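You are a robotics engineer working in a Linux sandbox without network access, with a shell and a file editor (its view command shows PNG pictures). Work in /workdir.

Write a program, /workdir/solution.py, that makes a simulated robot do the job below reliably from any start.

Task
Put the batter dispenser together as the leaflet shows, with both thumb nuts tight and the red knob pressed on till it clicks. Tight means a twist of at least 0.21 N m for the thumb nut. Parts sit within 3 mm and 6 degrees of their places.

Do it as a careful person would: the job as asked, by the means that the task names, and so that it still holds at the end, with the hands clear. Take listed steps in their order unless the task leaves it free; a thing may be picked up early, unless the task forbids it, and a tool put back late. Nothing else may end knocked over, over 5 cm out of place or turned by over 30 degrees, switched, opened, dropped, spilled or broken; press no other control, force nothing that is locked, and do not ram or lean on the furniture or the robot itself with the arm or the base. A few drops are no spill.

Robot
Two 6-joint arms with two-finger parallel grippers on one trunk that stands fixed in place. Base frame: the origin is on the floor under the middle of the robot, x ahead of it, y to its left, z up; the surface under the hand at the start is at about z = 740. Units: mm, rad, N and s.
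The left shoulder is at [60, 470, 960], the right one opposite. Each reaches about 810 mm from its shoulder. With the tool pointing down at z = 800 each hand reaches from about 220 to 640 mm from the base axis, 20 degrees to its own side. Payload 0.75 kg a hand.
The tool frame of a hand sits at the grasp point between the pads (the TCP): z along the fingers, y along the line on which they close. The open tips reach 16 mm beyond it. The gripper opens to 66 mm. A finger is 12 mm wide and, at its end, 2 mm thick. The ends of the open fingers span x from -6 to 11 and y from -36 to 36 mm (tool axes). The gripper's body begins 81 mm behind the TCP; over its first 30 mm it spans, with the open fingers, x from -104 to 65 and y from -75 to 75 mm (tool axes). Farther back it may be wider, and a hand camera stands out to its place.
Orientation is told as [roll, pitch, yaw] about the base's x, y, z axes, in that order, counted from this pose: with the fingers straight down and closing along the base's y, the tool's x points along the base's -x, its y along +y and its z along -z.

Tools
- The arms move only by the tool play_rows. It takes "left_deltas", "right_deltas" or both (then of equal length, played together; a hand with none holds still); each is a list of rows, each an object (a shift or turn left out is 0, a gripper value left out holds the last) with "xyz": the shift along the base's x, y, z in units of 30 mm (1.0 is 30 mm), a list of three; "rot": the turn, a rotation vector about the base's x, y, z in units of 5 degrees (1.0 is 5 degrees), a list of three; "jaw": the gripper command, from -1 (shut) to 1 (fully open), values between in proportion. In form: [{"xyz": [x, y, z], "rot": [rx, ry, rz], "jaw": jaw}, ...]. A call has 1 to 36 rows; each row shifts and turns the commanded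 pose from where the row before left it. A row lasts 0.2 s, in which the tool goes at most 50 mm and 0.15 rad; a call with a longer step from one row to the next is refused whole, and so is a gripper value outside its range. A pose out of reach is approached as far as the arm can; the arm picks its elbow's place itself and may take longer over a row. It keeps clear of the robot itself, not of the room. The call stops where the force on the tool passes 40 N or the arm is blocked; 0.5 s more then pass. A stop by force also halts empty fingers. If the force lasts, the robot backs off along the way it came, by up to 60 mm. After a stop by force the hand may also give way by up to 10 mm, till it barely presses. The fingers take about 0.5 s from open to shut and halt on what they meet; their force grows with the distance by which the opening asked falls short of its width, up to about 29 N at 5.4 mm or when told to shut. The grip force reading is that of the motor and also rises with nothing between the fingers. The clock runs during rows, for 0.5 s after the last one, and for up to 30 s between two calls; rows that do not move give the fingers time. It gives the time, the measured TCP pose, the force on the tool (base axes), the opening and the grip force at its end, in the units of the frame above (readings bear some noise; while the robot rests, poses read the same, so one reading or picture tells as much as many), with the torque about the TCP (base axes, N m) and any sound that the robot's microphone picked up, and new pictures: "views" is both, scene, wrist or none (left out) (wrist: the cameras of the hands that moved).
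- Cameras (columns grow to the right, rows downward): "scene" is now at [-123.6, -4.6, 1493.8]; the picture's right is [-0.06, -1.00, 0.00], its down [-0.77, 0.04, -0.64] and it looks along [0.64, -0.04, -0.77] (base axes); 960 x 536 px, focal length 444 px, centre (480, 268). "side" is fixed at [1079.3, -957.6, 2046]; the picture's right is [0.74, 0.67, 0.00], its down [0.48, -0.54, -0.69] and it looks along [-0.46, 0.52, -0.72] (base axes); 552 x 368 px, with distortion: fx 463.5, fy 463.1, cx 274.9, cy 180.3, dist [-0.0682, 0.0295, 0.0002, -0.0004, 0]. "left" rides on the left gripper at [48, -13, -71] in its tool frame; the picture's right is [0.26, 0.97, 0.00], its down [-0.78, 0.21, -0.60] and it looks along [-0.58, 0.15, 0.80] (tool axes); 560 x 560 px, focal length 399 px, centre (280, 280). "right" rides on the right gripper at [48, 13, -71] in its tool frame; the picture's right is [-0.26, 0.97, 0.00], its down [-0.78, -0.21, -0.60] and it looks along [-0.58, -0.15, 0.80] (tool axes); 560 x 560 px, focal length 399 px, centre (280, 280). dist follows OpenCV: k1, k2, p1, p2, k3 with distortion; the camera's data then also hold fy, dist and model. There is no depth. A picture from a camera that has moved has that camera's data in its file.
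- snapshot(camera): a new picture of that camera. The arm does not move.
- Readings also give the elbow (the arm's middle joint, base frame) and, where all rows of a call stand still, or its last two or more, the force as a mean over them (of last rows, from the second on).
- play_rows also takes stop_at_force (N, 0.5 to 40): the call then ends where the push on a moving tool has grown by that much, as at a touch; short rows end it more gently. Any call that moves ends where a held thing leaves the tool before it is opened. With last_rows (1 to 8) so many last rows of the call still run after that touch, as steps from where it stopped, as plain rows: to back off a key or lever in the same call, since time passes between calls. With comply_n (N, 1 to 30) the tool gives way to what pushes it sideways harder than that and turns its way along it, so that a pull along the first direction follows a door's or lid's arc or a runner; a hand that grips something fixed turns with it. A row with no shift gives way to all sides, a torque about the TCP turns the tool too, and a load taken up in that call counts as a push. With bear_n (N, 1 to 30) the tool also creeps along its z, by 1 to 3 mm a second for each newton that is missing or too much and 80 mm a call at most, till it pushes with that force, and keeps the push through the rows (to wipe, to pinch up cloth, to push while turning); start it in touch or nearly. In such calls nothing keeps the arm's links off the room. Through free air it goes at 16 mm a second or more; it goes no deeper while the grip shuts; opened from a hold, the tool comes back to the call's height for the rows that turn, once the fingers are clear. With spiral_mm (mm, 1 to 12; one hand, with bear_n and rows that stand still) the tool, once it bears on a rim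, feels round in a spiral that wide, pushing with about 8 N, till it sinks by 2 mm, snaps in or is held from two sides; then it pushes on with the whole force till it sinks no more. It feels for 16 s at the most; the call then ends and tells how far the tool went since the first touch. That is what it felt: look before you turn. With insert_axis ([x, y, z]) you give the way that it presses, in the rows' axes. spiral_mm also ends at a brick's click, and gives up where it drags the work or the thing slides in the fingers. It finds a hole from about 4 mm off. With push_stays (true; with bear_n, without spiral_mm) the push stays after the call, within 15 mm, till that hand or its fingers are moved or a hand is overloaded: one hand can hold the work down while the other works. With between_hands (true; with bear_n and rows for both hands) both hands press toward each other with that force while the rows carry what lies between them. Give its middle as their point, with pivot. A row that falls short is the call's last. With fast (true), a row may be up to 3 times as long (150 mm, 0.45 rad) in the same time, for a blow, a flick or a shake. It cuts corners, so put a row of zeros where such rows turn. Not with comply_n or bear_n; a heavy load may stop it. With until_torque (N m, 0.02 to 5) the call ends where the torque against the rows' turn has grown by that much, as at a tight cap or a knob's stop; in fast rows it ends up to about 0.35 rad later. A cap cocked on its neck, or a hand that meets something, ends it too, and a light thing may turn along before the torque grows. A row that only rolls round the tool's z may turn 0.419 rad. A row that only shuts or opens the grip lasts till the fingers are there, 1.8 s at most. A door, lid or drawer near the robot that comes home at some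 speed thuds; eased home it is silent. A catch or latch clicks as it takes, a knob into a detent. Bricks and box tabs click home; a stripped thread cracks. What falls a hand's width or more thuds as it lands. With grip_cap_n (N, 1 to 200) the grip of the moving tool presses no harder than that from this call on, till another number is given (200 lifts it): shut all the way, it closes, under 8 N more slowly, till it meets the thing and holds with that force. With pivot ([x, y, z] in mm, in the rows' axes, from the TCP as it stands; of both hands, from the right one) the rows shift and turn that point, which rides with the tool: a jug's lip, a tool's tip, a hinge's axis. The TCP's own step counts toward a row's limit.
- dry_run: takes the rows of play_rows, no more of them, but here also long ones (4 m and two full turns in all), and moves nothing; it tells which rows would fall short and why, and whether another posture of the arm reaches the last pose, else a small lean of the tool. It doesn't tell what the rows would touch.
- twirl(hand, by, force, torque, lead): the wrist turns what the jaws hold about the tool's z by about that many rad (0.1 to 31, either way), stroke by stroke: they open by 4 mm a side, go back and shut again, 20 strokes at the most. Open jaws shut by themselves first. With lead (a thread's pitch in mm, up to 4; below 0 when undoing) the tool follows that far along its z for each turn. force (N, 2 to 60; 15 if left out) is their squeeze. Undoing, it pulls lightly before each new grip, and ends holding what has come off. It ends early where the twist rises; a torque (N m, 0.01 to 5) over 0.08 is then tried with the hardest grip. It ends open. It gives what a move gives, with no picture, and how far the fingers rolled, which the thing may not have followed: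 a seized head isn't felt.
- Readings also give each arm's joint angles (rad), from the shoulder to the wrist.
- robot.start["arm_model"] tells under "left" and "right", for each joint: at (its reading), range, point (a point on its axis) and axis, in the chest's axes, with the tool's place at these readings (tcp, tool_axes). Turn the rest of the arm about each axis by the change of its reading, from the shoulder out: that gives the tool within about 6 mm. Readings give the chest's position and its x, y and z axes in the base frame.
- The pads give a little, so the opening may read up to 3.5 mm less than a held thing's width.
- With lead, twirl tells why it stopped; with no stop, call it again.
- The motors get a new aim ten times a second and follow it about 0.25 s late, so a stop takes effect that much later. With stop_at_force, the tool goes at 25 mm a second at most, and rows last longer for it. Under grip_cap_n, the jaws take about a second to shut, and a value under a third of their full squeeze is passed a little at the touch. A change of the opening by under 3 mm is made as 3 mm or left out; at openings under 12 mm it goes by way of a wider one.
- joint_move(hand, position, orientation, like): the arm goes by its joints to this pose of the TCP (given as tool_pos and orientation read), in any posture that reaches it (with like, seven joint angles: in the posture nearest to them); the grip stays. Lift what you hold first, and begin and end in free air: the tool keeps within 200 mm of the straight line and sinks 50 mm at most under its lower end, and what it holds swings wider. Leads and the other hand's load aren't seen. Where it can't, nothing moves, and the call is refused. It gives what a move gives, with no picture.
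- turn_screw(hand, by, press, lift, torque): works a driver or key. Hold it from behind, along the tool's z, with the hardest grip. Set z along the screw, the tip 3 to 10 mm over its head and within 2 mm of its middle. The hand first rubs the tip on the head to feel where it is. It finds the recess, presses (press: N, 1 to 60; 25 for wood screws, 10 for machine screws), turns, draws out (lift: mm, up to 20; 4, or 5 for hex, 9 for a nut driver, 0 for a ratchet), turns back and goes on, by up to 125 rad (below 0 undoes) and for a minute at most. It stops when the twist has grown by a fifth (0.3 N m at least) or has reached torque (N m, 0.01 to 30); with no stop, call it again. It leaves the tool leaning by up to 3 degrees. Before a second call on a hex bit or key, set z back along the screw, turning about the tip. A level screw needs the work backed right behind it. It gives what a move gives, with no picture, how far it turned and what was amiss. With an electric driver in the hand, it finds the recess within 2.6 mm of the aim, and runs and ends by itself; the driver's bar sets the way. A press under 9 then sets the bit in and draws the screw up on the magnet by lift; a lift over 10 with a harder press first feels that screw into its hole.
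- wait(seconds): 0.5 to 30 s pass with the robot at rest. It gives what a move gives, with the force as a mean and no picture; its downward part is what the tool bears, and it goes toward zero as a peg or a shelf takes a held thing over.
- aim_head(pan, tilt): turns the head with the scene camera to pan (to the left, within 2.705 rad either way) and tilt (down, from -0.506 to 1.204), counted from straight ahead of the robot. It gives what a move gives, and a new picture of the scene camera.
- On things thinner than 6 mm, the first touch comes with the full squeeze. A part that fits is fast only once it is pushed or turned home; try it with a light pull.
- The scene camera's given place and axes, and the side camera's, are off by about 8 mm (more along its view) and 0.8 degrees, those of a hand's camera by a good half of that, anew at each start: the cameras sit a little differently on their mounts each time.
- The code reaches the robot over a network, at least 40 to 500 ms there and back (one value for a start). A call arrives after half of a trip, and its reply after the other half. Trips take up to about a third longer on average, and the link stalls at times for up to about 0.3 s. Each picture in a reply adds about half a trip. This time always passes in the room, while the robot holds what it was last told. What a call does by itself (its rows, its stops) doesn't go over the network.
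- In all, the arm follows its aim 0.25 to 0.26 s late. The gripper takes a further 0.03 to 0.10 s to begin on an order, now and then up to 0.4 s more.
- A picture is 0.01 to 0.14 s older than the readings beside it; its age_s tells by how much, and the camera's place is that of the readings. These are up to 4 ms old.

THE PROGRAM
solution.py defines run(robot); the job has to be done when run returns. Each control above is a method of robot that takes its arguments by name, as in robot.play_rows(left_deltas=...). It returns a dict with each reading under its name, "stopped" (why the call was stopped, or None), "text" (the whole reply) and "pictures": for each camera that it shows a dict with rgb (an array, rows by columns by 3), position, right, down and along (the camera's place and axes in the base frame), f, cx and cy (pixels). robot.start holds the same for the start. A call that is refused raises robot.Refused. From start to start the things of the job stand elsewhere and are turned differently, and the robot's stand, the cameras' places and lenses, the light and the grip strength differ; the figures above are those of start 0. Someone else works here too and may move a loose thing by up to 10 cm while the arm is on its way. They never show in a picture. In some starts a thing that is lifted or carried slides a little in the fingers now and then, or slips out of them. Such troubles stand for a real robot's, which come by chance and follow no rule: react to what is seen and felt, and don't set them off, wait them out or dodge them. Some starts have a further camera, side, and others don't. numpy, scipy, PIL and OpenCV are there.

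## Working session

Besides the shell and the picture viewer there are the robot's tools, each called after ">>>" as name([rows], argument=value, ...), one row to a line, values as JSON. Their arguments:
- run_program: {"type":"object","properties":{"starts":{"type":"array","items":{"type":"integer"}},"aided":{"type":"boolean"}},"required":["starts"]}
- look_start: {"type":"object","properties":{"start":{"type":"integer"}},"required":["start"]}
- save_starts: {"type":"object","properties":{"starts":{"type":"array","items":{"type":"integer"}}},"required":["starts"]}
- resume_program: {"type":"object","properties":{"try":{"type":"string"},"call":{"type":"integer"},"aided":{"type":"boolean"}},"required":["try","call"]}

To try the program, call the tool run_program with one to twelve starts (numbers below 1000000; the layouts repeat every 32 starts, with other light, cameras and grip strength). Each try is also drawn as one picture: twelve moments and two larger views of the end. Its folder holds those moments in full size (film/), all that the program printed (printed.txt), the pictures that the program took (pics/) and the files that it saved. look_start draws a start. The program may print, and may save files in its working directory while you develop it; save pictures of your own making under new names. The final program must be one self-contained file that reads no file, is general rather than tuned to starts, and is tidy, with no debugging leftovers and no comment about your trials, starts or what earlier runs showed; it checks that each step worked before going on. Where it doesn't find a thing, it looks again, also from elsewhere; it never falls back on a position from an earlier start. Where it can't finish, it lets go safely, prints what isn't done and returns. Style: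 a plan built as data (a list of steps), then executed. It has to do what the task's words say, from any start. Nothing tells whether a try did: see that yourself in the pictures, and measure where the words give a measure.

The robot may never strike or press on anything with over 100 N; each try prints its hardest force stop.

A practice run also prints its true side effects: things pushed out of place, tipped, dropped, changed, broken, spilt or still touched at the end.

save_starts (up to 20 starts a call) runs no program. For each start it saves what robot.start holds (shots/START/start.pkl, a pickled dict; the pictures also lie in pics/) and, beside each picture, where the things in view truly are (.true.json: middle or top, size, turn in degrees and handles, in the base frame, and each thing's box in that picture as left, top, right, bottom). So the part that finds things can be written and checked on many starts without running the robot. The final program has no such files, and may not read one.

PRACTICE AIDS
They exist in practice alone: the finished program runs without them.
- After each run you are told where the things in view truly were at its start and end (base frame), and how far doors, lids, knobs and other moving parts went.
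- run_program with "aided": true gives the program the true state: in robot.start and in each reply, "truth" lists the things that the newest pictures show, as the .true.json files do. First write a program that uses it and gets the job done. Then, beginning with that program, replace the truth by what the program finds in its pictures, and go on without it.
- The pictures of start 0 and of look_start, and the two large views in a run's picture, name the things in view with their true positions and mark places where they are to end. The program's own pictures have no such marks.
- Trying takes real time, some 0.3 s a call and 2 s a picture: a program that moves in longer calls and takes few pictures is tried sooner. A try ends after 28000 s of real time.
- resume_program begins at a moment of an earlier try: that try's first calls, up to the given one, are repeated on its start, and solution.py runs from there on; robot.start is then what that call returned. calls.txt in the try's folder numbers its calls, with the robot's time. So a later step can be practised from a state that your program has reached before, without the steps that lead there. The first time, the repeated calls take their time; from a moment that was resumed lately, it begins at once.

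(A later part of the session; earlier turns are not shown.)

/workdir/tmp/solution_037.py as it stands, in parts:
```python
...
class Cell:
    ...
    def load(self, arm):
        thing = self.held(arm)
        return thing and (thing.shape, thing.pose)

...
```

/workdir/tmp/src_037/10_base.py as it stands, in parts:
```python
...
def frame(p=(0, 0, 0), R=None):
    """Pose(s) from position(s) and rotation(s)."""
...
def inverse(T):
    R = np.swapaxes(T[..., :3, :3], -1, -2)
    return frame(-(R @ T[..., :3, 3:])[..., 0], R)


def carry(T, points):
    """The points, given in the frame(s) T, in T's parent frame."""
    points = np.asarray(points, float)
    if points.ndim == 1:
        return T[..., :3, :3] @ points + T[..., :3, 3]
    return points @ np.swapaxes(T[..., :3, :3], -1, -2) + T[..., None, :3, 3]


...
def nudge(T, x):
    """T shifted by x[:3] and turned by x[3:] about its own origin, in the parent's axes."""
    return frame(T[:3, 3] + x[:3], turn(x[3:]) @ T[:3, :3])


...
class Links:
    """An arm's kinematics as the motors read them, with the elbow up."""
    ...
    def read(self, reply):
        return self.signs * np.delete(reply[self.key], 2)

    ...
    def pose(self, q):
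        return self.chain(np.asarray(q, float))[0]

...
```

```bash
cd /workdir; cat > solution.py <<'E'
import numpy as np
def run(robot):
    s=robot.start
    hand=min(('left','right'),key=lambda h:abs(s[h+'_gripper_width']-44))
    p=np.array(s[hand+'_tool_pos']); key=hand+'_deltas'; R=[s]
    def true():
        T=robot.snapshot(camera=hand).get('truth',[])
        near=lambda n,r:next((int(t['yaw']) for t in T if n in t['name'] and np.linalg.norm((np.array(t['centre'])-p)[:2])<r),None)
        return near('nut',40),near('post',40),near('dispenser base',120)
    def rows(rs):
        y=R[-1][hand+'_orientation'][2]
        R.append(robot.play_rows(**{key:rs},pivot=[-4*np.cos(y),-4*np.sin(y),0])); return R[-1]
    def tz(): return np.mean([robot.wait(seconds=0.5)[hand+'_wrist_torque'][2] for _ in range(6)])
    def jaw(j): robot.play_rows(**{key:[{'jaw':j},{},{}]})
    air=[]
    for k in range(6): rows([{'rot':[0,0,-0.25]}]*3); air.append(round(tz(),3))
    print('air cw',air); air=[]
    for k in range(6): rows([{'rot':[0,0,0.25]}]*3); air.append(round(tz(),3))
    print('air ccw',air)
    jaw(-1); rows([{'rot':[0,0,-0.5]}]*18); jaw(0.333); rows([{'rot':[0,0,0.5]}]*18); jaw(-1); out=[]
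    for k in range(27):
        r=rows([{'rot':[0,0,-0.25]}]*3)
        out.append(f"{np.degrees(r[hand+'_orientation'][2]):.0f}/{tz():.3f}/{true()}".replace(' ','')+(r.get('heard') or ''))
    print(' '.join(out)); jaw(0.333); print('let go',true())
E
```

```text
(no output)
```

>>> resume_program(try="036_start82", call=507, aided=true)

```text
start 82: the program ran to its end; ended at 1799 s after 307 calls; force stops 0; side effects: none; picture: runs/040_start82/film.png
truly, at the start (base frame, mm): dispenser base middle [403.0, 22.0, 759.0], turned -88.0 degrees; drip catcher middle [263.0, 335.0, 757.0], turned 35.0 degrees; square post middle [530.0, -145.0, 829.0], turned -90.0 degrees; square post middle [530.0, -220.0, 829.0], turned -90.0 degrees; batter funnel middle [505.0, 235.0, 800.0], turned -90.0 degrees; valve rod middle [435.0, -220.0, 815.0], turned -90.0 degrees; coil spring middle [532.0, 99.0, 755.0], turned 176.0 degrees; portion ring middle [642.0, -257.0, 749.0], turned -33.0 degrees; bridge bar middle [287.0, 20.0, 753.0], turned -81.0 degrees; thumb nut middle [383.0, 181.0, 756.0], turned -63.0 degrees; thumb nut middle [247.0, 251.0, 748.0], turned -119.0 degrees; lift knob middle [277.0, -167.0, 759.0], turned 73.0 degrees; number ball middle [315.0, 415.0, 762.0], turned -90.0 degrees; number ball middle [370.0, 443.0, 762.0], turned -90.0 degrees; upper globe half middle [510.0, 455.0, 785.0], turned -90.0 degrees; number ball middle [315.0, 470.0, 762.0], turned -90.0 degrees
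truly, at the end (base frame, mm): dispenser base middle [403.0, 22.0, 759.0], turned -88.0 degrees; drip catcher middle [402.0, 22.0, 767.0], turned -83.0 degrees; square post middle [400.0, 100.0, 835.0], turned 1.0 degrees; square post middle [406.0, -55.0, 835.0], turned 2.0 degrees; batter funnel middle [403.0, 23.0, 846.0], turned -88.0 degrees; valve rod middle [403.0, 24.0, 863.0], turned -86.0 degrees; portion ring middle [402.0, 23.0, 877.0], turned 0.0 degrees; bridge bar middle [403.0, 23.0, 903.0], turned -88.0 degrees; thumb nut middle [383.0, 181.0, 756.0], turned -63.0 degrees; thumb nut middle [400.0, 100.0, 915.0], turned 53.0 degrees; lift knob middle [277.0, -167.0, 759.0], turned 73.0 degrees; batter dispenser leaflet middle [691.0, 25.0, 873.0], turned -90.0 degrees; number ball middle [315.0, 415.0, 762.0], turned -90.0 degrees; number ball middle [370.0, 443.0, 762.0], turned -90.0 degrees; upper globe half middle [510.0, 455.0, 785.0], turned -90.0 degrees; number ball middle [315.0, 470.0, 762.0], turned -90.0 degrees
air cw [np.float64(-0.015), np.float64(0.005), np.float64(-0.008), np.float64(0.012), np.float64(0.032), np.float64(-0.007)]
air ccw [np.float64(-0.037), np.float64(-0.02), np.float64(0.003), np.float64(0.0), np.float64(-0.027), np.float64(-0.042)]
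-1/0.068/(123,1,-88) -4/0.025/(120,1,-88) -8/0.105/(116,1,-88) -11/0.085/(113,1,-88) -15/0.060/(109,1,-88) -19/0.093/(105,1,-88) -23/0.090/(102,1,-88) -26/0.100/(98,1,-88) -30/0.112/(95,1,-88) -34/0.083/(92,1,-88) -38/0.108/(88,1,-88) -41/0.137/(85,1,-88) -45/0.145/(82,0,-88) -49/0.108/(82,0,-88) -52/0.130/(81,0,-88) -56/0.103/(78,0,-88) -59/0.177/(75,0,-88) -63/0.203/(71,0,-88) -66/0.218/(68,0,-88) -70/0.210/(65,0,-88) -73/0.248/(62,0,-88) -77/0.257/(59,0,-88) -81/0.318/(57,0,-88) -84/0.282/(55,0,-88) -88/0.280/(54,0,-88) -92/0.257/(53,0,-88) -96/0.240/(52,0,-88)
let go (53, 1, -88)
```

```bash
cd /workdir; cp tmp/solution_037.py solution.py; python3 - <<'E'
import pickle,glob,re,numpy as np
for r in sorted(glob.glob('runs/03[456]_*')):
    try: L=pickle.load(open(r+'/log.pkl','rb'))
    except Exception: continue
    Y=[(i,t['yaw'],t['centre'][:2]) for i,d in enumerate(L) for t in d.get('truth') or [] if t['name']=='dispenser base']
    F=[d[h+'_finger_force'] for d in L for h in('left','right') if 'until_torque' in d['kw'] and h+'_deltas' in d['kw']]
    if not Y or not F: continue
    tight=[i for i,d in enumerate(L) if 'until_torque' in d['kw']]
    ch=[(b[0],b[1]-a[1]) for a,b in zip(Y,Y[1:]) if abs(b[1]-a[1])>1 and b[0]>tight[0]]
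    print(r[5:],'grip %.1f'%np.median(F),'yaw',[y for i,y,c in Y if i<tight[0]][-1],'->',Y[-1][1],ch)
E
ls runs/037_start202/pics/*.png | sed 's/.*\///' | sort -n | tail -48 | tr '\n' ' '; cat runs/037_start202/pics/999_left.json | head -c 600
```

```text
034_start37 grip 33.0 yaw -87.0 -> -97.0 [(508, -2.0), (560, -2.0), (570, -4.0)]
034_start38 grip 26.9 yaw -86.0 -> -87.0 []
034_start40 grip 32.9 yaw -96.0 -> -96.0 []
034_start41 grip 33.0 yaw -171.0 -> -171.0 []
034_start42 grip 31.0 yaw 170.0 -> 169.0 []
034_start45 grip 33.0 yaw -90.0 -> -90.0 []
034_start47 grip 31.0 yaw 92.0 -> 92.0 []
034_start68 grip 28.9 yaw 9.0 -> 9.0 []
034_start78 grip 33.0 yaw -138.0 -> -142.0 []
034_start89 grip 33.1 yaw -90.0 -> -90.0 []
035_start48 grip 33.0 yaw -26.0 -> -26.0 []
035_start49 grip 30.9 yaw 90.0 -> 90.0 []
035_start52 grip 32.9 yaw -92.0 -> -92.0 []
035_start53 grip 23.9 yaw -85.0 -> -85.0 []
035_start55 grip 33.0 yaw -71.0 -> -71.0 []
035_start56 grip 33.0 yaw -89.0 -> -89.0 []
035_start59 grip 33.0 yaw -172.0 -> -172.0 []
035_start60 grip 25.9 yaw 78.0 -> 78.0 []
035_start63 grip 33.0 yaw -84.0 -> -84.0 []
036_start121 grip 25.0 yaw -90.0 -> -90.0 []
036_start142 grip 32.0 yaw -138.0 -> -138.0 []
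036_start33 grip 33.1 yaw -87.0 -> -88.0 []
036_start54 grip 32.9 yaw -84.0 -> -84.0 []
036_start62 grip 33.0 yaw -139.0 -> -139.0 []
036_start64 grip 29.1 yaw 127.0 -> 127.0 []
036_start67 grip 33.1 yaw -88.0 -> -88.0 []
036_start82 grip 29.0 yaw -88.0 -> -88.0 []
036_start87 grip 25.0 yaw -71.0 -> -71.0 []
036_start90 grip 33.0 yaw -98.0 -> -98.0 []
036_start91 grip 32.9 yaw -178.0 -> -178.0 []
542_left.png 545_right.png 546_left.png 549_left.png 553_right.png 644_right.png 647_left.png 649_left.png 652_right.png 769_right.png 771_left.png 773_left.png 777_right.png 782_right.png 785_right.png 788_left.png 793_left.png 800_right.png 801_left.png 805_left.png 808_right.png 809_left.png 813_left.png 817_right.png 883_right.png 885_left.png 888_left.png 891_right.png 940_right.png 943_right.png 947_right.png 951_right.png 953_right.png 955_right.png 957_right.png 980_right.png 982_left.png 986_right.png 993_right.png 997_right.png 999_left.png 1001_left.png 1009_right.png 1011_left.png 1014_left.png 1017_right.png 1019_left.png 1022_left.png {"position": [378.2, 63.2, 1016.8], "right": [0.7548, 0.6346, -0.1654], "down": [0.2204, -0.0079, 0.9754], "along": [0.6177, -0.7728, -0.1459], "f": 399.0, "cx": 280.0, "cy": 280.0, "age_s": 0.021}
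```

```bash
cd /workdir; python3 - <<'E'
import pickle,glob,re,numpy as np
for r,lo,hi in [('034_start37',420,720),('034_start78',400,900)]:
    L=pickle.load(open(f'runs/{r}/log.pkl','rb')); print(r); prev=None
    N={int(re.match(r'\[(\d+)\]',l)[1]):l.strip() for l in open(f'runs/{r}/notes.txt') if ' turn ' in l or ' stroke ' in l}
    for i in range(lo,min(hi,len(L))):
        d=L[i]
        for t in d.get('truth') or []:
            if t['name']=='dispenser base' and (t['yaw'],t['centre'])!=prev: prev=(t['yaw'],t['centre']); print('   base',i,prev)
        if i in N:
            h='left' if 'left_deltas' in d['kw'] else 'right'
            if 'stroke' in N[i] or 'stopped' in N[i] or d['kw'].get('until_torque',0)>0.2: print(N[i][:62],d[h+'_force'])
E
```

```text
034_start37
   base 420 (-87.0, [476.0, -35.0, 759.0])
[436] stroke left 9 30.0 [-1.3, -5.4, -1.3]
   base 473 (-87.0, [477.0, -35.0, 759.0])
[483] turn 26.3 14.41 0.14 [-0.39 -0.29 -0.13] stopped in row  [-6.8, 12.1, 0.6]
[489] turn 26.8 29.71 0.25 [0.11 0.09 0.06] [1.0, -1.3, -0.6]
   base 501 (-88.0, [478.0, -34.0, 759.0])
   base 508 (-90.0, [481.0, -33.0, 759.0])
[517] stroke left 9 30.0 [1.7, 4.6, 0.1]
[539] turn 26.3 8.86 0.14 [-0.36 -0.21 -0.13] stopped in row 3 [-8.9, 12.3, 0.2]
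[545] turn 26.8 29.55 0.25 [-0.14  0.24  0.01] [4.7, -6.2, 0.1]
[550] turn 26.8 8.88 0.14 [-0.27 -0.32 -0.17] stopped in row 3 [-9.7, 12.5, -0.5]
[555] turn 26.8 29.15 0.25 [-0.06  0.07  0.12] [0.4, -1.5, -2.2]
   base 560 (-92.0, [483.0, -33.0, 759.0])
   base 565 (-93.0, [486.0, -32.0, 759.0])
   base 570 (-97.0, [491.0, -31.0, 759.0])
[595] stroke left 8 30.0 [3.4, 7.7, 1.7]
[609] turn 26.5 33.65 0.14 [-0.03  0.04 -0.02] stopped in row  [0.8, -1.4, 0.1]
[614] turn 26.5 27.19 0.25 [0.37 0.25 0.63] [6.4, -7.6, 2.4]
[619] turn 26.5 2.54 0.14 [-0.46 -0.14 -0.19] stopped in row 3 [-9.7, 12.2, 0.1]
[626] turn 26.5 2.2 0.25 [-0.34 -0.22 -0.04] stopped in row 4  [-7.0, 9.3, -0.7]
[632] turn 26.5 2.68 0.14 [-0.44 -0.08 -0.13] stopped in row 3 [-9.1, 11.8, 0.0]
[638] turn 26.5 28.14 0.25 [-0.31 -0.3   0.28] [-2.9, 3.5, -2.6]
[644] turn 26.5 2.71 0.14 [-0.42 -0.08 -0.2 ] stopped in row 3 [-10.9, 14.1, 0.2]
[651] turn 26.5 28.09 0.25 [-0.02  0.2   0.45] [4.3, -6.0, 0.8]
[695] stroke right 9 10.0 [2.1, 1.7, -0.9]
034_start78
   base 400 (-138.0, [511.0, 87.0, 759.0])
[818] stroke left 9 30.0 [18.3, 10.6, -0.7]
   base 872 (-138.0, [512.0, 87.0, 759.0])
[886] stroke left 9 30.0 [-10.6, -6.1, -1.0]
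```

```bash
cd /workdir; cat src/60_cell.py; cat src/50_room.py; ls dev tmp/*.py | tr '\n' ' '; cat mk.sh
```

```text
# ---------------------------------------------------------------- the two arms at the workplace

def note(*words):
    pass


class Cell:
    """The arms, the things and the moves that are planned among them."""

    def __init__(self, robot):
        self.bench = Bench(robot)
        self.arms, self.things, self.rng = self.bench.arms, [], np.random.default_rng(0)
        self.fixtures, self.backdrop, self.doubted = unseen_points(), [], False

    def named(self, name):
        return next(thing for thing in self.things if thing.name == name)

    def held(self, arm):
        return next((thing for thing in self.things if thing.arm is arm), None)

    def load(self, arm):
        thing = self.held(arm)
        return thing and (thing.shape, thing.pose)

    def put(self, thing, pose):
        """Gives a thing a new pose; what is mounted on it goes along."""
        for rider in self.things:
            if rider.host is thing:
                self.put(rider, pose @ inverse(thing.pose) @ rider.pose)
        thing.pose = pose

    def scenery(self, without=()):
        """Shapes and poses of the things whose places are known."""
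        return [(t.shape, t.world) for t in self.things if t.pose is not None and t not in without]

    def screens(self, *without):
        """What may stand between a camera and the things left out."""
        return self.scenery(without) + self.backdrop

    def clutter(self, arm=None, without=(), more=()):
        """What is in an arm's way; with no arm named, the other one counts as parked.

        A lost thing is taken to stand under the place where it was last seen.
        """
        platform = grid(np.arange(0, 190, 12), np.arange(-420, 420, 12), [835])
        shapes = self.scenery([*without, *(thing for thing in self.things if thing.arm)]) + list(more)
        shapes += [(thing.shape, frame([*thing.last_seen[:2], TABLE + 8]))
                   for thing in self.things if thing.pose is None and thing.last_seen is not None]
        points = [self.fixtures, carry(self.arms[0].stand, platform)] + [carry(pose, s.skin) for s, pose in shapes]
        balls = arm and arm_balls(arm.other, arm.other.q, arm.other.opening, self.load(arm.other))
        return Clutter(np.vstack(points), balls)

    def travel(self, arm, T, opening=None, alone=False):
        """Takes the tool to T by a free way; unless it is to move `alone`, the other arm makes room if it has to."""
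        goal = arm.joints(T)
        for attempt in range(3 if arm.links.room(goal) > -0.04 else 0):
            if attempt and not alone:
                self.park(arm.other)
            way = self.clutter(arm).route(arm, goal, max(arm.opening, opening or 0), self.load(arm), self.rng)
            if way is None and alone:
                break
            if way and all(arm.follow([stop], opening=opening) for stop in way):
                return
            note("STOPPED", arm.name, way is None, self.bench.reply["stopped"])
            if way and self.bench.reply["stopped"]:
                raise Trouble(f"the {arm.name} arm was stopped on its way")
        raise Trouble(f"the {arm.name} arm has no free way")

    def park(self, arm):
        """Takes an arm to its resting place, if it can get there."""
        if norm(gap(arm.tool, arm.rest)[:3]) > 30:
            with suppress(Trouble):
                self.travel(arm, arm.rest, alone=True)

    def make_way(self, arm, T):
        """Parks the other arm if the straight way to T passes close by it."""
        if self.clutter(arm).gaps(arm, arm.line(arm.tool, T), arm.opening + 12)[:, 1].min() < 10:
            self.park(arm.other)

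    def strain(self, arm, poses, opening, clutter, rise, back=45):
        """How awkward each tool pose is to work at; infinite where it cannot be done.

        The tool must also be free `rise` above the pose and `back` behind it.
        """
        flat, which = np.unique(poses.reshape(-1, 16).round(3) + 0, axis=0, return_inverse=True)
        T = flat.reshape(-1, 4, 4)
        stages = [T, raised(T, rise / 2), raised(T, rise), T @ frame([0, 0, -back / 2]), T @ frame([0, 0, -back])]
        q = arm.joints(np.stack(stages, 1))
        room, cost = arm.links.room(q).min(1), np.full(len(T), np.inf)
        ok = (room > 0.02) & (T[:, 2, 2] < 0.2)
        if ok.any():
            clear = clutter.clearance(arm, q[ok], opening).min(1)
            lean = np.degrees(np.arccos(np.clip(-T[ok, 2, 2], -1, 1)))
            backward = np.degrees(np.arcsin(np.clip(T[ok, 2, 0], 0, 1)))
            cost[ok] = (np.where(clear > -1, 6 / np.maximum(clear, 1) + 3 * np.maximum(1 - clear, 0), np.inf)
                        + (lean / 45) ** 2 + backward / 30 + 8 * np.maximum(0.25 - room[ok], 0)
                        + 0.1 * q[ok, 0, 5] ** 2 + 0.3 * q[ok, 0, 3] ** 2)
        return cost[which].reshape(poses.shape[:-2])

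    def vantages(self, arm, points, apart=(), nearest=130):
        """The best tool poses for seeing the points, from another side than the eyes `apart`."""
        view, centre, other = arm.first_view, points.mean(0), arm.other
        heading, lean, far = grid(ROUND, [-20, 0, 15, 30, 45, 60, 75], nearest * 1.28 ** np.arange(5)).T
        aim = view.rays([280, 170]) @ view.tools[arm][:3, :3]
        R = pointing(heading, lean)
        T = frame(centre - far[:, None] * (R @ aim) - R @ view.mount[:3, 3], R)
        T = T[arm.links.room(arm.joints(T)) > 0.06]
        T = T[self.clutter(arm).clearance(arm, arm.joints(T), 66) > 24] if len(T) else T
        T = np.vstack([T, [arm.tool]]) if arm.opening > 60 else T
        if len(T) == 0:
            return []
        eyes = carry(T, view.mount[:3, 3])
        near = points + 14 * unit(eyes[:, None] - points)
        covered = hidden(near.reshape(-1, 3), np.repeat(eyes, len(points), 0), self.scenery(),
                         arm_balls(other, other.q, other.opening)).reshape(len(T), -1)
        seen = view.shows(view.project(carry(view.tools[arm] @ inverse(T), points)), 50) & ~covered
        ways = unit(eyes - centre)
        cost = (norm(eyes - centre, axis=1) / 150 + 4 * (1 - seen.mean(1)) + 3 * (ways[:, 2] - 0.7) ** 2
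                + 0.2 * norm(arm.joints(T) - arm.q, axis=1))
        for eye in apart:
            alike = ways @ unit(eye - centre)
            cost += 1.5 * alike ** 2 + 2 * (alike > 0.95)
        return [T[i] for i in np.argsort(cost)[:3] if seen[i].any()]

    def watch(self, arm, points, apart=(), nearest=130):
        """Points an empty hand's camera at the points; gives its view in a list, empty if there is none."""
        for T in self.vantages(arm, np.atleast_2d(points), apart, nearest):
            with suppress(Trouble):
                if norm(gap(T, arm.tool)) > 7 or arm.opening < 60:
                    self.travel(arm, T, 66, alone=True)
                return [arm.look()]
        return []

    def withdraw(self, arm):
        """Draws the hand straight away from whatever it is close to."""
        clutter, T, choices = self.clutter(arm), arm.tool, []
        for up, back in grid([0, 20, 45], [0, 25, 45, 70])[1:]:
            end = raised(T, up) @ frame([0, 0, -back])
            path = arm.line(T, end)
            if arm.links.room(path).min() > -0.04:
                clear = clutter.clearance(arm, path, arm.opening, self.load(arm))
                choices.append((3 * min(clear.min(), 4) + min(clear[-1], 18) - 0.05 * (up + back), len(choices), end))
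        if choices:
            arm.slide(max(choices)[2], 12)
# ---------------------------------------------------------------- keeping clear of things

LEVERS = np.array([550, 550, 400, 250, 250, 120])
GUARD = 14  # the robot itself keeps its arms about this far apart
ROAMING = np.array([[-1.9, -0.7, 0.55, -1.6, 0.4, -2.7], [1.9, 1.1, 2.35, 1.6, 2.0, 2.7]])
RETREATS = [(40, 0), (20, 50), (90, 0), (60, 60), (150, 0), (0, 110), (120, 100)]


def hand_balls(opening):
    """The hand as balls (x, y, z, radius) in the tool's frame."""
    finger = [(1, 1, 14.5, 1.5), (6.5, 1, 14.5, 1.5), (0.5, 2, 9, 2.5), (8, 2, 9, 2.5), (0, 3, 2, 3.5), (9.5, 3, 2, 3.5)]
    for z, radius in [(-7, 5.5), (-18, 8), (-31, 11), (-46, 14), (-65, 17)]:
        finger += [(x, radius * 0.95, z, radius) for x in (0.06 * z, 10 - 0.13 * z)]
    finger = np.array(finger, float) + [0, opening / 2, 0, 0]
    rail = grid([-18, 18], np.linspace(-58, 58, 5), [-98], [24])
    back = grid([-52, -82], [-8, 8], [-112], [28])
    camera = grid([48], [-13, 13], [-82], [22])
    wrist = [(-50, 0, -135, 32), (0, -25, -135, 38), (0, 25, -135, 38), (0, 0, -170, 42), (0, 0, -200, 42)]
    return np.vstack([finger, finger * [1, -1, 1, 1], rail, back, camera, wrist])


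def arm_balls(arm, q, opening, held=None):
    """Centres and radii of the balls that fill an arm, and the thing in its hand, at joint readings q."""
    tool, elbow, wrist, _ = arm.links.chain(q + np.radians(arm.error[:6]))
    balls = hand_balls(opening)
    if held is not None:
        balls = np.vstack([balls, np.insert(carry(held[1], held[0].corners), 3, 2, 1)])
    share = np.linspace(0, 0.85, 7)[:, None]
    fore = elbow[..., None, :] * (1 - share) + wrist[..., None, :] * share
    centres = np.concatenate([carry(tool, balls[:, :3]), fore], -2)
    return carry(arm.root, centres), np.r_[balls[:, 3], [40] * 7]


class Clutter:
    """Everything that an arm must not touch."""

    def __init__(self, points, other_arm):
        self.tree, self.other_arm = cKDTree(points), other_arm

    def gaps(self, arm, q, opening, held=None):
        """The arm's least gaps (mm, up to 30) to the things and to the other arm, for each row of joint readings."""
        if len(q) > 200:
            return np.concatenate([self.gaps(arm, part, opening, held) for part in np.array_split(q, len(q) // 100)])
        centres, radii = arm_balls(arm, np.nan_to_num(q), opening, held)
        near = np.full((2,) + centres.shape[:-1], np.inf)
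        near[0] = np.minimum(self.tree.query(centres, distance_upper_bound=75)[0], centres[..., 2] - TABLE)
        if self.other_arm is not None:
            others, sizes = self.other_arm
            close = cKDTree(others).query(centres, distance_upper_bound=135)[0] < 135
            near[1, close] = (norm(centres[close][:, None] - others, axis=2) - sizes - GUARD * (sizes > 20)).min(1)
        return np.minimum(np.moveaxis((near - radii).min(-1), 0, -1), 30)

    def clearance(self, arm, q, opening, held=None):
        return self.gaps(arm, q, opening, held).min(-1)

    def route(self, arm, goal, opening, held, rng):
        """Joint waypoints that take the arm to `goal`, well clear of everything; None if there are none.

        A tree of free moves is grown from either end until the two meet.
        """
        roots = np.array([arm.q, goal])
        ends, at_ends = arm.place(roots), self.gaps(arm, roots, opening, held)
        anchors = np.vstack([roots, arm.joints(arm.rest)])
        if at_ends[1, 1] < 5:
            return None

        def reach(a, b, widening):
            """How far the arm is free from a toward b."""
            q = np.linspace(a, b, int(norm((b - a) * LEVERS) / 10) + 3)
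            away = norm(arm.place(q)[:, None, :3, 3] - ends[:, :3, 3], axis=2)
            needed = np.minimum(16, (at_ends - 1.5 + widening * away[..., None]).min(1))
            tight = (self.gaps(arm, q, opening, held) < needed).any(1)
            return q[max(tight.argmax() - 2, 0)] if tight.any() else b

        def grow(tree, toward, widening):
            branch = min(tree, key=lambda way: norm((way[-1] - toward) * LEVERS) + 30 * len(way))
            end = reach(branch[-1], toward, widening)
            if end is toward or norm((end - branch[-1]) * LEVERS) > 15:
                tree.append(branch + [end])
                return tree[-1]
            return None

        trees = [[[root]] for root in roots]
        aims = [(0, goal)] + [(k, arm.joints(raised(ends[k], up) @ frame([0, 0, -back]))) for up, back in RETREATS for k in (0, 1)]
        for attempt in range(500):
            widening = 0.25 if attempt < 80 else 0.08 if attempt < 200 else 0
            if attempt < len(aims):
                k, aim = aims[attempt]
            else:
                k, aim = attempt % 2, rng.dirichlet([0.5, 0.5, 0.4]) @ anchors + rng.normal([0, -0.2, 0.1, 0, 0, 0], 0.25)
                aim = np.clip(aim, *ROAMING)
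            one = arm.links.room(aim) > -0.04 and grow(trees[k], aim, widening)
            two = one and grow(trees[1 - k], one[-1], widening)
            if two and two[-1] is one[-1]:
                way = (one + two[-2::-1])[::1 - 2 * k]
                kept = [0]
                while kept[-1] < len(way) - 1:
                    kept.append(next(j for j in range(len(way) - 1, kept[-1], -1)
                                     if j == kept[-1] + 1 or reach(way[kept[-1]], way[j], widening) is way[j]))
                return [way[i] for i in kept[1:]]
        return None
tmp/a.py tmp/a1.py tmp/a2.py tmp/b.py tmp/b2.py tmp/c1.py tmp/c2.py tmp/c3.py tmp/c4.py tmp/cams.py tmp/cl.py tmp/d0.py tmp/dr.py tmp/e.py tmp/e1.py tmp/e2.py tmp/e3.py tmp/e4.py tmp/e5.py tmp/ed.py tmp/endtruth.py tmp/f1.py tmp/f2.py tmp/f3.py tmp/f4.py tmp/f5.py tmp/final_try.py tmp/fing.py tmp/g1.py tmp/g2.py tmp/g3.py tmp/j.py tmp/j1.py tmp/j2.py tmp/j3.py tmp/j4.py tmp/k1.py tmp/k2.py tmp/k3.py tmp/k4.py tmp/k5.py tmp/lg.py tmp/mont.py tmp/ov.py tmp/p1.py tmp/pk.py tmp/q1.py tmp/rb.py tmp/ringts.py tmp/rs.py tmp/rs2.py tmp/s1.py tmp/s2.py tmp/s3.py tmp/s4.py tmp/s5.py tmp/s6.py tmp/s7.py tmp/s8.py tmp/see.py tmp/sfm1.py tmp/show.py tmp/solution_037.py tmp/sp.py tmp/sp2.py tmp/sp3.py tmp/sp4.py tmp/sp5.py tmp/st.py tmp/sv.py tmp/tab.py tmp/tab2.py tmp/tab3.py tmp/tab4.py tmp/v1.py tmp/v2.py tmp/x1.py  dev: arm0.py arm1.py basic.py cases.py cases2.py e1.py e10.py e11.py e12.py e13.py e2.py e20.py e21.py e22.py e23.py e24.py e25.py e26.py e27.py e28.py e3.py e30.py e4.py e5.py e6.py e7.py e8.py e9.py geo.py kin.py lineups.py o.py off.py replay.py stub.py tail.py tail_old.py vis.py x0.py cat src/*.py dev/tail.py $1 > solution.py
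```

```bash
cd /workdir; head -40 dev/e30.py; echo ------; head -30 dev/e28.py; echo -----; sed -n 1,30p tmp/rs2.py; grep " turn \|stroke\|sits nut\|refit nut\|refit base" runs/034_start37/notes.txt | awk -F'[][]' '$2>425 && $2<600' | cut -c1-120
```

```text
def experiment(robot):
    _run(robot)
    c=CELLS[-1]
    if START!=1 or not c.clicked(): return
    seat=NUT_SEATS[0]; nut=c.mounted(seat); arm,grips=c.stroke(nut); c.travel(arm,nut.pose@grips[0]@frame([0,0,-30]),44)
    def one(torque,back=False):
        g=grips[::-1] if back else grips
        arm.slide(nut.pose@g[0],8); arm.settle(nut.pose@g[0],1.2,2); arm.grip(0); start=arm.tool
        arm.follow(arm.joints(nut.pose@g[1:5]),pressing=True,until_torque=torque)
        note('TEST',torque,back,-gap(arm.tool,start)[5],arm.reading('wrist_torque'),(c.bench.reply['stopped'] or '')[:70],c.bench.sounds); arm.grip(44); tell('nut','base',cam=arm.name)
    tell('nut','base',cam=arm.name)
    for t in (0.1,0.15,0.2,0.25,0.3,0.3,0.35,0.4,0.45,0.5,0.6,0.7,0.9): one(t)
    for t in (0.1,0.2,0.3,0.4,0.6): one(t,True)
------
def experiment(robot):
    c=Builder(robot); v=c.tour(); print(len(v))
-----
import pickle,glob,sys,numpy as np
np.set_printoptions(suppress=True,precision=1,linewidth=200)
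tags=sys.argv[2:]; D=[{r[:2]:r for f in glob.glob(f'/workdir/tmp/c2_{t}_*.pkl') for r in pickle.load(open(f,'rb'))} for t in tags]
keys=sorted(k for k in D[0] if all(k in d for d in D) and not(k[0].endswith('50') and k[1]>290))
for name in ('cup','post','funnel','rod','spring','ring','bar','nut','knob'):
    ks=[k for k in keys if D[0][k][4]['name']==name]; out=[]
    for d in D:
        e=np.array([d[k][4]['err'] for k in ks]); e[:,2]-=np.nanmedian(e[:,2]); xy=np.hypot(e[:,0],e[:,1]); h=[d[k][4]['host'] for k in ks]; t=[d[k][4]['thing'] for k in ks]
        out.append(f"xy {np.nanmean(xy):.2f} {np.nanmax(xy):.1f} z {np.nanmean(abs(e[:,2])):.2f} {np.nanmax(abs(e[:,2])):.1f} host {np.median(h):.2f} {min(h):.2f} thing {np.median(t):.2f} {min(t):.2f}")
    print(f'{name:7}',len(ks),*out,sep=' | ')
for k in keys:
    rs=[d[k][4] for d in D]
    if max(np.linalg.norm(r['err']) for r in rs)>float(sys.argv[1]) or min(r['host'] for r in rs)<.47:
        print(k[0][4:],k[1],rs[0]['name'],*[f"| {r['host']:.2f} {r['thing']:.2f} {r['err']} "+' '.join(f'{w[3]:.2f}/{w[4]}' for w in r['agree']) for r in rs])
[427] refit base 1 [ 1.02 -0.13  0.16  0.01  0.06 -0.04] [0.35 0.41 0.25 0.13 0.12 0.23] 0.68 163
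[427] refit nut 1.7 [-0.99 -0.48 -0.88  0.2  -0.19 -0.06] [0.15 0.17 0.12 0.86 0.66 1.27] 0.63 431
[427] sits nut True [ 0.71  0.02  1.56 -0.7  -0.32  0.15]
[436] refit base 1 [-0.69  0.06  0.73  0.01 -0.01 -0.05] [0.33 0.43 0.17 0.12 0.12 0.2 ] 0.68 218
[436] refit nut 1.7 [-0.31  0.49  0.62 -1.71 -0.51 -0.  ] [0.14 0.17 0.11 0.75 0.64 5.41] 0.67 566
[436] sits nut True [ 0.61  0.16 -0.2  -0.3  -0.31 -0.  ]
[436] stroke left 9 30.0
[444] turn 26.3 119.42 0.14 [ 0.19 -0.06  0.17] 
[449] turn 26.3 119.46 0.14 [ 0.15  0.09 -0.01] 
[456] turn 26.3 119.95 0.14 [0.01 0.21 0.  ] 
[461] turn 26.3 120.63 0.14 [-0.14 -0.12  0.17] 
[466] turn 26.3 120.61 0.14 [ 0.2   0.27 -0.02] 
[473] turn 26.3 121.5 0.14 [ 0.15  0.23 -0.06] 
[478] turn 26.3 121.4 0.14 [-0.32  0.08  0.11] 
[483] turn 26.3 14.41 0.14 [-0.39 -0.29 -0.13] stopped in row 4 (left hand): the torque grew by the amount 
[489] turn 26.8 29.71 0.25 [0.11 0.09 0.06] 
[494] turn 26.8 121.79 0.14 [-0.15 -0.1   0.21] 
[501] turn 26.8 122.94 0.14 [0.01 0.1  0.13] 
[508] turn 26.5 123.61 0.14 [-0.26 -0.14  0.2 ] 
[517] refit base 11 [ 5.76  0.99  0.05  0.02  0.   -2.73] [0.5  0.5  0.21 0.13 0.14 0.35] 0.67 174
[517] refit nut 1.7 [-0.37  0.5   0.25 -0.69  0.21 -0.  ] [0.2  0.13 0.13 0.67 0.7  5.41] 0.69 582
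[517] sits nut True [ 0.62  0.88 -3.63 -0.1  -0.05  0.  ]
[517] stroke left 9 30.0
[522] turn 26.5 121.18 0.14 [-0.36  0.12  0.24] 
[529] turn 26.3 120.82 0.14 [-0.23  0.03  0.16] 
[534] turn 26.3 121.8 0.14 [-0.12  0.21 -0.01] 
[539] turn 26.3 8.86 0.14 [-0.36 -0.21 -0.13] stopped in row 3 (left hand): the torque grew by the amount 
[545] turn 26.8 29.55 0.25 [-0.14  0.24  0.01] 
[550] turn 26.8 8.88 0.14 [-0.27 -0.32 -0.17] stopped in row 3 (left hand): the torque grew by the amount 
[555] turn 26.8 29.15 0.25 [-0.06  0.07  0.12] 
[560] turn 26.8 122.4 0.14 [-0.28 -0.05  0.21] 
[565] turn 26.5 122.54 0.14 [-0.01  0.04  0.05] 
[570] turn 26.0 121.69 0.14 [ 0.07  0.18 -0.08] 
[584] refit nut 4 [19.9   2.44 -0.27  0.83  0.02 -0.  ] [ 0.13  0.13  0.12  0.63  0.7  12.73] 0.74 548
[595] refit base 6 [ 9.33  2.86  1.22  0.01 -0.   -7.07] [0.24 0.22 0.16 0.09 0.09 0.17] 0.74 565
[595] stroke left 8 30.0
```

```bash
cd /workdir; cat > tmp/t1.py <<'E'
import pickle,sys,numpy as np,glob
exec(''.join(open(f).read() for f in sorted(glob.glob('/workdir/src/[1-5]*.py'))))
np.set_printoptions(suppress=True,precision=1,linewidth=200)
r,lo,hi,h=sys.argv[1],int(sys.argv[2]),int(sys.argv[3]),sys.argv[4]
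L=pickle.load(open(f'runs/{r}/log.pkl','rb')); S,SH=pickle.load(open(f'runs/{r}/states.pkl','rb'))
k=HANDS.index(h); lk=Links(L[0],h)
for i in range(lo,hi):
    d=L[i]; st=[s for s in S if s[0]<=i][-1]; err,stand=st[1][k]
    root=stand@nudge(frame(lk.shoulder),err[12:])@frame(-lk.shoulder); T=root@lk.pose(lk.read(d)+np.radians(err[:6]))
    pad=carry(T,PAD); nuts=[p for n,_,p,a in st[2] if n=='nut']; nut=min(nuts,key=lambda p:norm(p[:3,3]-pad))
    tr=[t for t in d.get('truth') or [] if 'nut' in t['name'] and t['centre'][2]>900]; b=[t for t in d.get('truth') or [] if t['name']=='dispenser base']
    rows=d['kw'].get(h+'_deltas') or [{}]
    print(i,len(rows),rows[0].get('jaw',''),d['kw'].get('until_torque',''),'w',d[h+'_gripper_width'],'pad-nut',pad-nut[:3,3],'y',np.round(T[:2,1],2),'true',[(t['centre'],t['yaw']) for t in tr],[t['yaw'] for t in b],'F',np.array(d[h+'_force']))
E
python3 tmp/t1.py 034_start37 490 510 left | cut -c1-190;  python3 tmp/t1.py 034_start37 556 573 left | cut -c1-190
```

```text
490 3 0.33333333333333326  w 43.7 pad-nut [ 2.9 -3.1 13.1] y [0.2 1. ] true [([472.0, 43.0, 919.0], 17.0)] [-87.0] F [ 1.2 -2.9 -1. ]
491 12   w 43.7 pad-nut [ 0.3  1.9 10. ] y [-0.3  0.9] true [([472.0, 43.0, 919.0], 17.0)] [-87.0] F [-4.   6.4 -2.8]
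492 5   w 43.7 pad-nut [ 0.6 -0.9 13.6] y [-0.3  0.9] true [([472.0, 43.0, 919.0], 17.0)] [-87.0] F [ 6.1 -7.7  2. ]
493 3 -1.0  w 26.8 pad-nut [ 0.1 -0.7 12.7] y [-0.3  0.9] true [([472.0, 41.0, 919.0], 17.0)] [-87.0] F [-1.   0.6  0.3]
494 28  0.14 w 26.8 pad-nut [ 1.1 -0.4 12.2] y [ 1.  -0.2] true [([472.0, 39.0, 919.0], -106.0)] [-87.0] F [-7.3  5.7 -4.4]
495 3 0.33333333333333326  w 43.7 pad-nut [ 1.2 -0.5 12.2] y [ 1.  -0.2] true [([472.0, 43.0, 919.0], -106.0)] [-87.0] F [ 4.  -1.1  0.1]
496 28   w 43.7 pad-nut [-1.   0.8 11.2] y [-0.3  0.9] true [([472.0, 43.0, 919.0], -106.0)] [-87.0] F [ 2.  -2.3  0.8]
497 4   w 43.7 pad-nut [-0.  -1.  15.1] y [-0.3  0.9] true [([472.0, 43.0, 919.0], -106.0)] [-87.0] F [-8.9 12.8 -3.2]
498 5   w 43.7 pad-nut [-0.7 -2.  13.1] y [-0.3  0.9] true [([472.0, 43.0, 919.0], -106.0)] [-87.0] F [-0.4  0.6 -0.4]
499 5   w 43.7 pad-nut [-1.6 -0.7 11. ] y [-0.3  0.9] true [([472.0, 43.0, 919.0], -106.0)] [-87.0] F [-3.9  5.2 -3.2]
500 3 -1.0  w 26.8 pad-nut [-1.7 -0.8 12.4] y [-0.3  0.9] true [([473.0, 42.0, 919.0], -105.0)] [-87.0] F [ 0.9 -1.8 -0.1]
501 28  0.14 w 26.8 pad-nut [ 4.6  1.1 11.5] y [ 1.  -0.2] true [([475.0, 40.0, 918.0], 130.0)] [-88.0] F [-5.4  4.2 -1.2]
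502 3 0.33333333333333326  w 43.7 pad-nut [ 4.8  0.5 12.4] y [ 1.  -0.3] true [([476.0, 44.0, 918.0], 130.0)] [-88.0] F [-1.4  1.7 -2.2]
503 28   w 43.7 pad-nut [ 1.4  0.3 10.3] y [-0.3  0.9] true [([476.0, 44.0, 918.0], 130.0)] [-88.0] F [ 3.3 -2.8 -0.6]
504 5   w 43.7 pad-nut [-1.  -2.1 14.1] y [-0.3  0.9] true [([476.0, 44.0, 918.0], 130.0)] [-88.0] F [-5.1  6.6 -3.3]
505 5   w 43.7 pad-nut [-0.3  0.6  8.6] y [-0.3  0.9] true [([476.0, 44.0, 918.0], 130.0)] [-88.0] F [-2.2  4.4 -2.7]
506 5   w 43.7 pad-nut [-0.1  0.7 10.9] y [-0.3  0.9] true [([476.0, 44.0, 918.0], 130.0)] [-88.0] F [ 1.7 -1.7 -2.9]
507 3 -1.0  w 26.5 pad-nut [ 0.2  0.4 12.4] y [-0.3  0.9] true [([476.0, 43.0, 918.0], 130.0)] [-88.0] F [ 4.1 -5.9  0.2]
508 28  0.14 w 26.5 pad-nut [ 8.1  4.8 11.6] y [ 1.  -0.3] true [([478.0, 41.0, 918.0], 5.0)] [-90.0] F [-14.   11.3  -6.6]
509 3 0.33333333333333326  w 44.5 pad-nut [ 5.7 -0.8 13.9] y [ 1.  -0.3] true [([481.0, 45.0, 918.0], 5.0)] [-90.0] F [ 4.7 -2.9  0.3]
556 3 0.33333333333333326  w 43.7 pad-nut [ 7.1 -3.7 13. ] y [0.3 1. ] true [([481.0, 45.0, 917.0], -78.0)] [-90.0] F [-1.5  2.3 -3.7]
557 12   w 43.7 pad-nut [-1.2  0.9 10.4] y [-0.3  1. ] true [([481.0, 45.0, 917.0], -78.0)] [-90.0] F [  6.6 -10.1   2.5]
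558 5   w 43.7 pad-nut [ 0.  0. 13.] y [-0.3  1. ] true [([481.0, 45.0, 917.0], -78.0)] [-90.0] F [1.2 0.2 0.5]
559 3 -1.0  w 26.8 pad-nut [ 0.5 -0.2 13.3] y [-0.3  1. ] true [([482.0, 43.0, 917.0], -78.0)] [-90.0] F [ 4.4 -6.4  2.3]
560 28  0.14 w 26.8 pad-nut [ 2.2  2.  12.8] y [ 0.9 -0.3] true [([482.0, 43.0, 916.0], 158.0)] [-92.0] F [-11.7   6.4  -4.8]
561 3 0.33333333333333326  w 43.7 pad-nut [ 3.8  3.6 13.2] y [ 0.9 -0.3] true [([486.0, 44.0, 916.0], 158.0)] [-92.0] F [-4.4  2.6 -1.5]
562 28   w 43.7 pad-nut [ 0.7 -1.4 11.8] y [-0.3  1. ] true [([486.0, 44.0, 916.0], 158.0)] [-92.0] F [ 7.  -9.5  2.4]
563 5   w 43.7 pad-nut [-0.2  0.5 11.3] y [-0.3  1. ] true [([486.0, 44.0, 916.0], 158.0)] [-92.0] F [ 1.2 -1.6 -1.2]
564 3 -1.0  w 26.5 pad-nut [-0.4  1.1 11.9] y [-0.3  1. ] true [([485.0, 45.0, 917.0], 158.0)] [-92.0] F [-5.5  9.6  0. ]
565 28  0.14 w 26.5 pad-nut [ 6.5  7.4 11.7] y [ 1.  -0.3] true [([485.0, 44.0, 916.0], 34.0)] [-93.0] F [-5.5  3.6 -1.7]
566 3 0.33333333333333326  w 44.5 pad-nut [ 5.4  5.3 12.4] y [ 0.9 -0.3] true [([490.0, 45.0, 916.0], 34.0)] [-93.0] F [-1.6  0.6 -1. ]
567 28   w 44.5 pad-nut [ 1.   0.7 14.1] y [-0.3  1. ] true [([490.0, 45.0, 916.0], 34.0)] [-93.0] F [-2.5  1.7 -0.1]
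568 5   w 44.5 pad-nut [-0.6 -1.  10.4] y [-0.3  1. ] true [([490.0, 45.0, 916.0], 34.0)] [-93.0] F [ 5.7 -7.   1.8]
569 3 -1.0  w 26.0 pad-nut [-1.  -1.1  9.8] y [-0.3  1. ] true [([490.0, 44.0, 916.0], 34.0)] [-93.0] F [ 5.1 -7.5  2. ]
570 28  0.14 w 26.0 pad-nut [16.6 14.1 10.6] y [ 1.  -0.3] true [([494.0, 45.0, 916.0], -86.0)] [-97.0] F [ 8.  -2.8 -0.6]
571 3 0.33333333333333326  w 44.2 pad-nut [8.9 6.5 9.6] y [ 0.9 -0.3] true [([496.0, 44.0, 916.0], -87.0)] [-97.0] F [ 6.3 -2.8 -0.7]
572 28   w 43.9 pad-nut [ 0.2 -1.  11.5] y [-0.3  1. ] true [([500.0, 46.0, 916.0], -87.0)] [-97.0] F [-6.6 10.6 -2.9]
```

```bash
cd /workdir; cat > tmp/t2.py <<'E'
import pickle,sys,numpy as np,glob
exec(''.join(open(f).read() for f in sorted(glob.glob('/workdir/src/[1-5]*.py'))))
np.set_printoptions(suppress=True,precision=2,linewidth=200)
for r in sorted(glob.glob(sys.argv[1])):
    L=pickle.load(open(f'{r}/log.pkl','rb')); S,SH=pickle.load(open(f'{r}/states.pkl','rb')); groups={}
    for i,d in enumerate(L):
        if 'until_torque' not in d['kw']: continue
        h='left' if 'left_deltas' in d['kw'] else 'right'; k=HANDS.index(h); lk=Links(L[0],h)
        st=[s for s in S if s[0]<i][-1]; err,stand=st[1][k]
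        root=stand@nudge(frame(lk.shoulder),err[12:])@frame(-lk.shoulder); T=root@lk.pose(lk.read(d)+np.radians(err[:6])); R=lk.pose(lk.read(d))
        pad=carry(T,PAD); nuts=[(j,p) for j,(n,_,p,a) in enumerate(st[2]) if n=='nut']; j,nut=min(nuts,key=lambda p:norm(p[1][:3,3]-pad))
        tw=np.array(d[h+'_wrist_torque'])@R[:3,2]/R[2,2]
        tr=[t for t in d.get('truth') or [] if 'nut' in t['name'] and norm(np.array(t['centre'])-carry(inverse(stand),pad))<40]
        groups.setdefault(j,[]).append((tw,bool(d['stopped']),d['kw']['until_torque'],np.degrees(np.arccos(-T[2,2])),norm((pad-nut[:3,3])[:2]),tr[0]['yaw'] if tr else 0))
    for g in groups.values():
        free=[x for x in g if not x[1] and x[2]<.2]; f=np.array([x[0] for x in free]); first=[x[1] for x in g].index(True) if any(x[1] for x in g) else len(g)
        print(r[-3:],'lean %2.0f free %.2f±%.2f off %.1f'%(g[-1][3],f.mean(),f.std(),max(x[4] for x in free)),' '.join(f"{int(x[5])}{'s' if x[1] else '(%.2f)'%x[0]}" for x in g[first:][-8:]))
E
python3 tmp/t2.py 'runs/03[56]_*'
```

```text
t48 lean 38 free -0.15±0.04 off 4.0 35s 35s 35s 33s
t48 lean 28 free -0.13±0.05 off 2.8 -131s -134s -135s -137s
t49 lean 40 free 0.08±0.08 off 3.2 -28s -43(0.42) -45s -61(0.38) -60s -62s -62s -63s
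t49 lean 39 free 0.02±0.08 off 4.6 -4s -4s -4s -4s
t52 lean 51 free 0.01±0.09 off 6.0 41s 40s 42s 13s
t52 lean 30 free -0.06±0.06 off 2.0 -126s -130s -136s -138s
t53 lean  1 free 0.05±0.03 off 2.4 -119s -129s -130s -132s
t53 lean 30 free 0.05±0.08 off 2.8 -76s -96(0.31) -96s -123(0.28) -123s -126(0.25) -126s -133(0.18)
t55 lean  1 free 0.04±0.02 off 3.0 -39s -40s -37s -39s
t55 lean  2 free 0.04±0.02 off 1.2 -96s -107s -106s -106s
t56 lean 39 free -0.15±0.07 off 6.3 -96s -98s -109s -112s
t56 lean 10 free 0.05±0.04 off 2.5 152s 125(0.23) 122s 113s 115s 106(0.27) 106s 106s
t59 lean 38 free -0.11±0.07 off 3.5 74s 71s 58s 57s
t59 lean  0 free 0.04±0.02 off 1.5 -52s -63s -67s -68s
t60 lean 10 free 0.05±0.03 off 1.9 -136s -138s -140s -151(0.15) -150s -157(0.25) -154s -159(0.27)
t60 lean  0 free 0.05±0.03 off 2.5 -173s 176s 175s 175s
t63 lean 30 free 0.15±0.05 off 2.6 112s 108s 93s 67s
t63 lean 10 free 0.04±0.03 off 2.8 -53s -66s -65s -65s
121 lean  1 free 0.04±0.03 off 4.9 176s 169s 165s 163s
121 lean 10 free 0.03±0.03 off 2.7 -164s -178s 179s 177s
142 lean 30 free -0.02±0.12 off 2.9 -104(0.31) -105s -108s -152(0.22) -149s -152s -149s -152s
142 lean 20 free -0.02±0.05 off 2.4 151s 127(0.19) 127s 126s 126s 125s
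t33 lean 11 free 0.03±0.04 off 2.8 24s 24s 27s 24s
t33 lean  2 free 0.03±0.03 off 1.9 -108s -115s -117s -118s
t54 lean  0 free 0.05±0.02 off 2.0 -171s 175s 172s 171s
t54 lean 10 free 0.05±0.04 off 3.6 -11s -12s -12s -13s
t62 lean 39 free -0.20±0.07 off 5.7 107(-0.05) 102s 72(-0.06) -32(-0.26) -81s -89s -98s -101s
t62 lean  1 free 0.07±0.04 off 2.0 -13s -16s -15s -17s
t64 lean 19 free -0.02±0.03 off 2.8 113s 113s 108s 82(0.12) 83s 78s
t64 lean 29 free -0.16±0.04 off 4.3 -101s -105s -107s -124(0.42) -125s -130s
t67 lean 19 free 0.02±0.08 off 2.8 104s 102s 90s 89s
t67 lean 30 free 0.11±0.06 off 3.1 -136s -148(0.17) -148s -149s -149s -149s
t82 lean  0 free 0.06±0.03 off 2.4 74s 66s 69s 66s
t82 lean 11 free 0.04±0.03 off 1.6 -71s -90(0.37) -90s -90s -90s -90s
t87 lean  1 free 0.03±0.03 off 2.9 -89s -103s -103s -105s
t87 lean  2 free 0.05±0.03 off 2.8 -121s -133s -133s -134s
t90 lean  9 free 0.00±0.04 off 3.2 131s 126s 128s 125s
t90 lean  1 free 0.04±0.03 off 3.2 1s -6s -4s -4s
t91 lean 39 free 0.05±0.06 off 2.3 86s 84s 82s 77s
t91 lean 11 free 0.03±0.04 off 1.8 -166s -167s -171s 177(0.20) 177s 177s
```

```bash
cd /workdir; cat > tmp/t3.py <<'E'
import pickle,sys,numpy as np,glob
exec(''.join(open(f).read() for f in sorted(glob.glob('/workdir/src/[1-5]*.py'))))
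np.set_printoptions(suppress=True,precision=2,linewidth=200)
for r in sorted(glob.glob(sys.argv[1])):
    L=pickle.load(open(f'{r}/log.pkl','rb')); groups={}
    for i,d in enumerate(L):
        if 'until_torque' not in d['kw'] or d['stopped']: continue
        h='left' if 'left_deltas' in d['kw'] else 'right'; lk=Links(L[0],h); R=lk.pose(lk.read(d))
        tw=lambda d:np.array(d[h+'_wrist_torque'])@R[:3,2]/R[2,2]
        lean=np.degrees(np.arccos(-R[2,2]))
        if d['kw']['until_torque']<.2: groups.setdefault((h,round(lean/10),tuple((R[:2,3]/40).round())),[]).append((tw(d),tw(L[i+1]),tw(d)-tw(L[i+1]),lean))
    for g in groups.values():
        g=np.array(g)
        if len(g)>5 and g[0,3]>15: print(r[-3:],'lean %.0f'%g[0,3],len(g),'mean',g.mean(0)[:3],'sd',g.std(0)[:3])
E
python3 tmp/t3.py 'runs/03[56]_*'
```

```text
t48 lean 40 24 mean [-0.15 -0.02 -0.13] sd [0.04 0.02 0.04]
t48 lean 31 18 mean [-0.13 -0.02 -0.11] sd [0.05 0.04 0.05]
t49 lean 40 27 mean [0.08 0.01 0.07] sd [0.08 0.06 0.09]
t49 lean 30 12 mean [ 0.06 -0.02  0.08] sd [0.03 0.03 0.05]
t49 lean 39 7 mean [-0.05 -0.02 -0.03] sd [0.08 0.03 0.1 ]
t52 lean 49 29 mean [ 0.01 -0.01  0.03] sd [0.09 0.09 0.12]
t52 lean 28 18 mean [-0.06 -0.01 -0.05] sd [0.06 0.02 0.06]
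t53 lean 30 15 mean [ 0.05 -0.01  0.06] sd [0.07 0.04 0.06]
t56 lean 41 24 mean [-0.15 -0.07 -0.08] sd [0.07 0.05 0.07]
t59 lean 39 23 mean [-0.11  0.01 -0.12] sd [0.07 0.04 0.09]
t63 lean 28 18 mean [0.15 0.02 0.13] sd [0.05 0.02 0.05]
142 lean 27 19 mean [-0.02 -0.01 -0.01] sd [0.12 0.03 0.13]
142 lean 17 18 mean [-0.02 -0.01 -0.01] sd [0.05 0.02 0.05]
t62 lean 45 8 mean [-0.16 -0.03 -0.13] sd [0.08 0.07 0.05]
t62 lean 45 11 mean [-0.23 -0.06 -0.16] sd [0.05 0.07 0.05]
t64 lean 15 7 mean [-0.01  0.01 -0.02] sd [0.03 0.01 0.03]
t64 lean 28 18 mean [-0.16 -0.03 -0.13] sd [0.04 0.03 0.04]
t67 lean 23 18 mean [0.02 0.   0.02] sd [0.08 0.03 0.06]
t67 lean 31 18 mean [0.11 0.   0.11] sd [0.06 0.03 0.07]
t90 lean 16 11 mean [ 0.   -0.    0.01] sd [0.04 0.03 0.04]
t91 lean 40 48 mean [ 0.05 -0.05  0.09] sd [0.06 0.05 0.07]
t91 lean 19 11 mean [0.03 0.01 0.02] sd [0.04 0.02 0.05]
```

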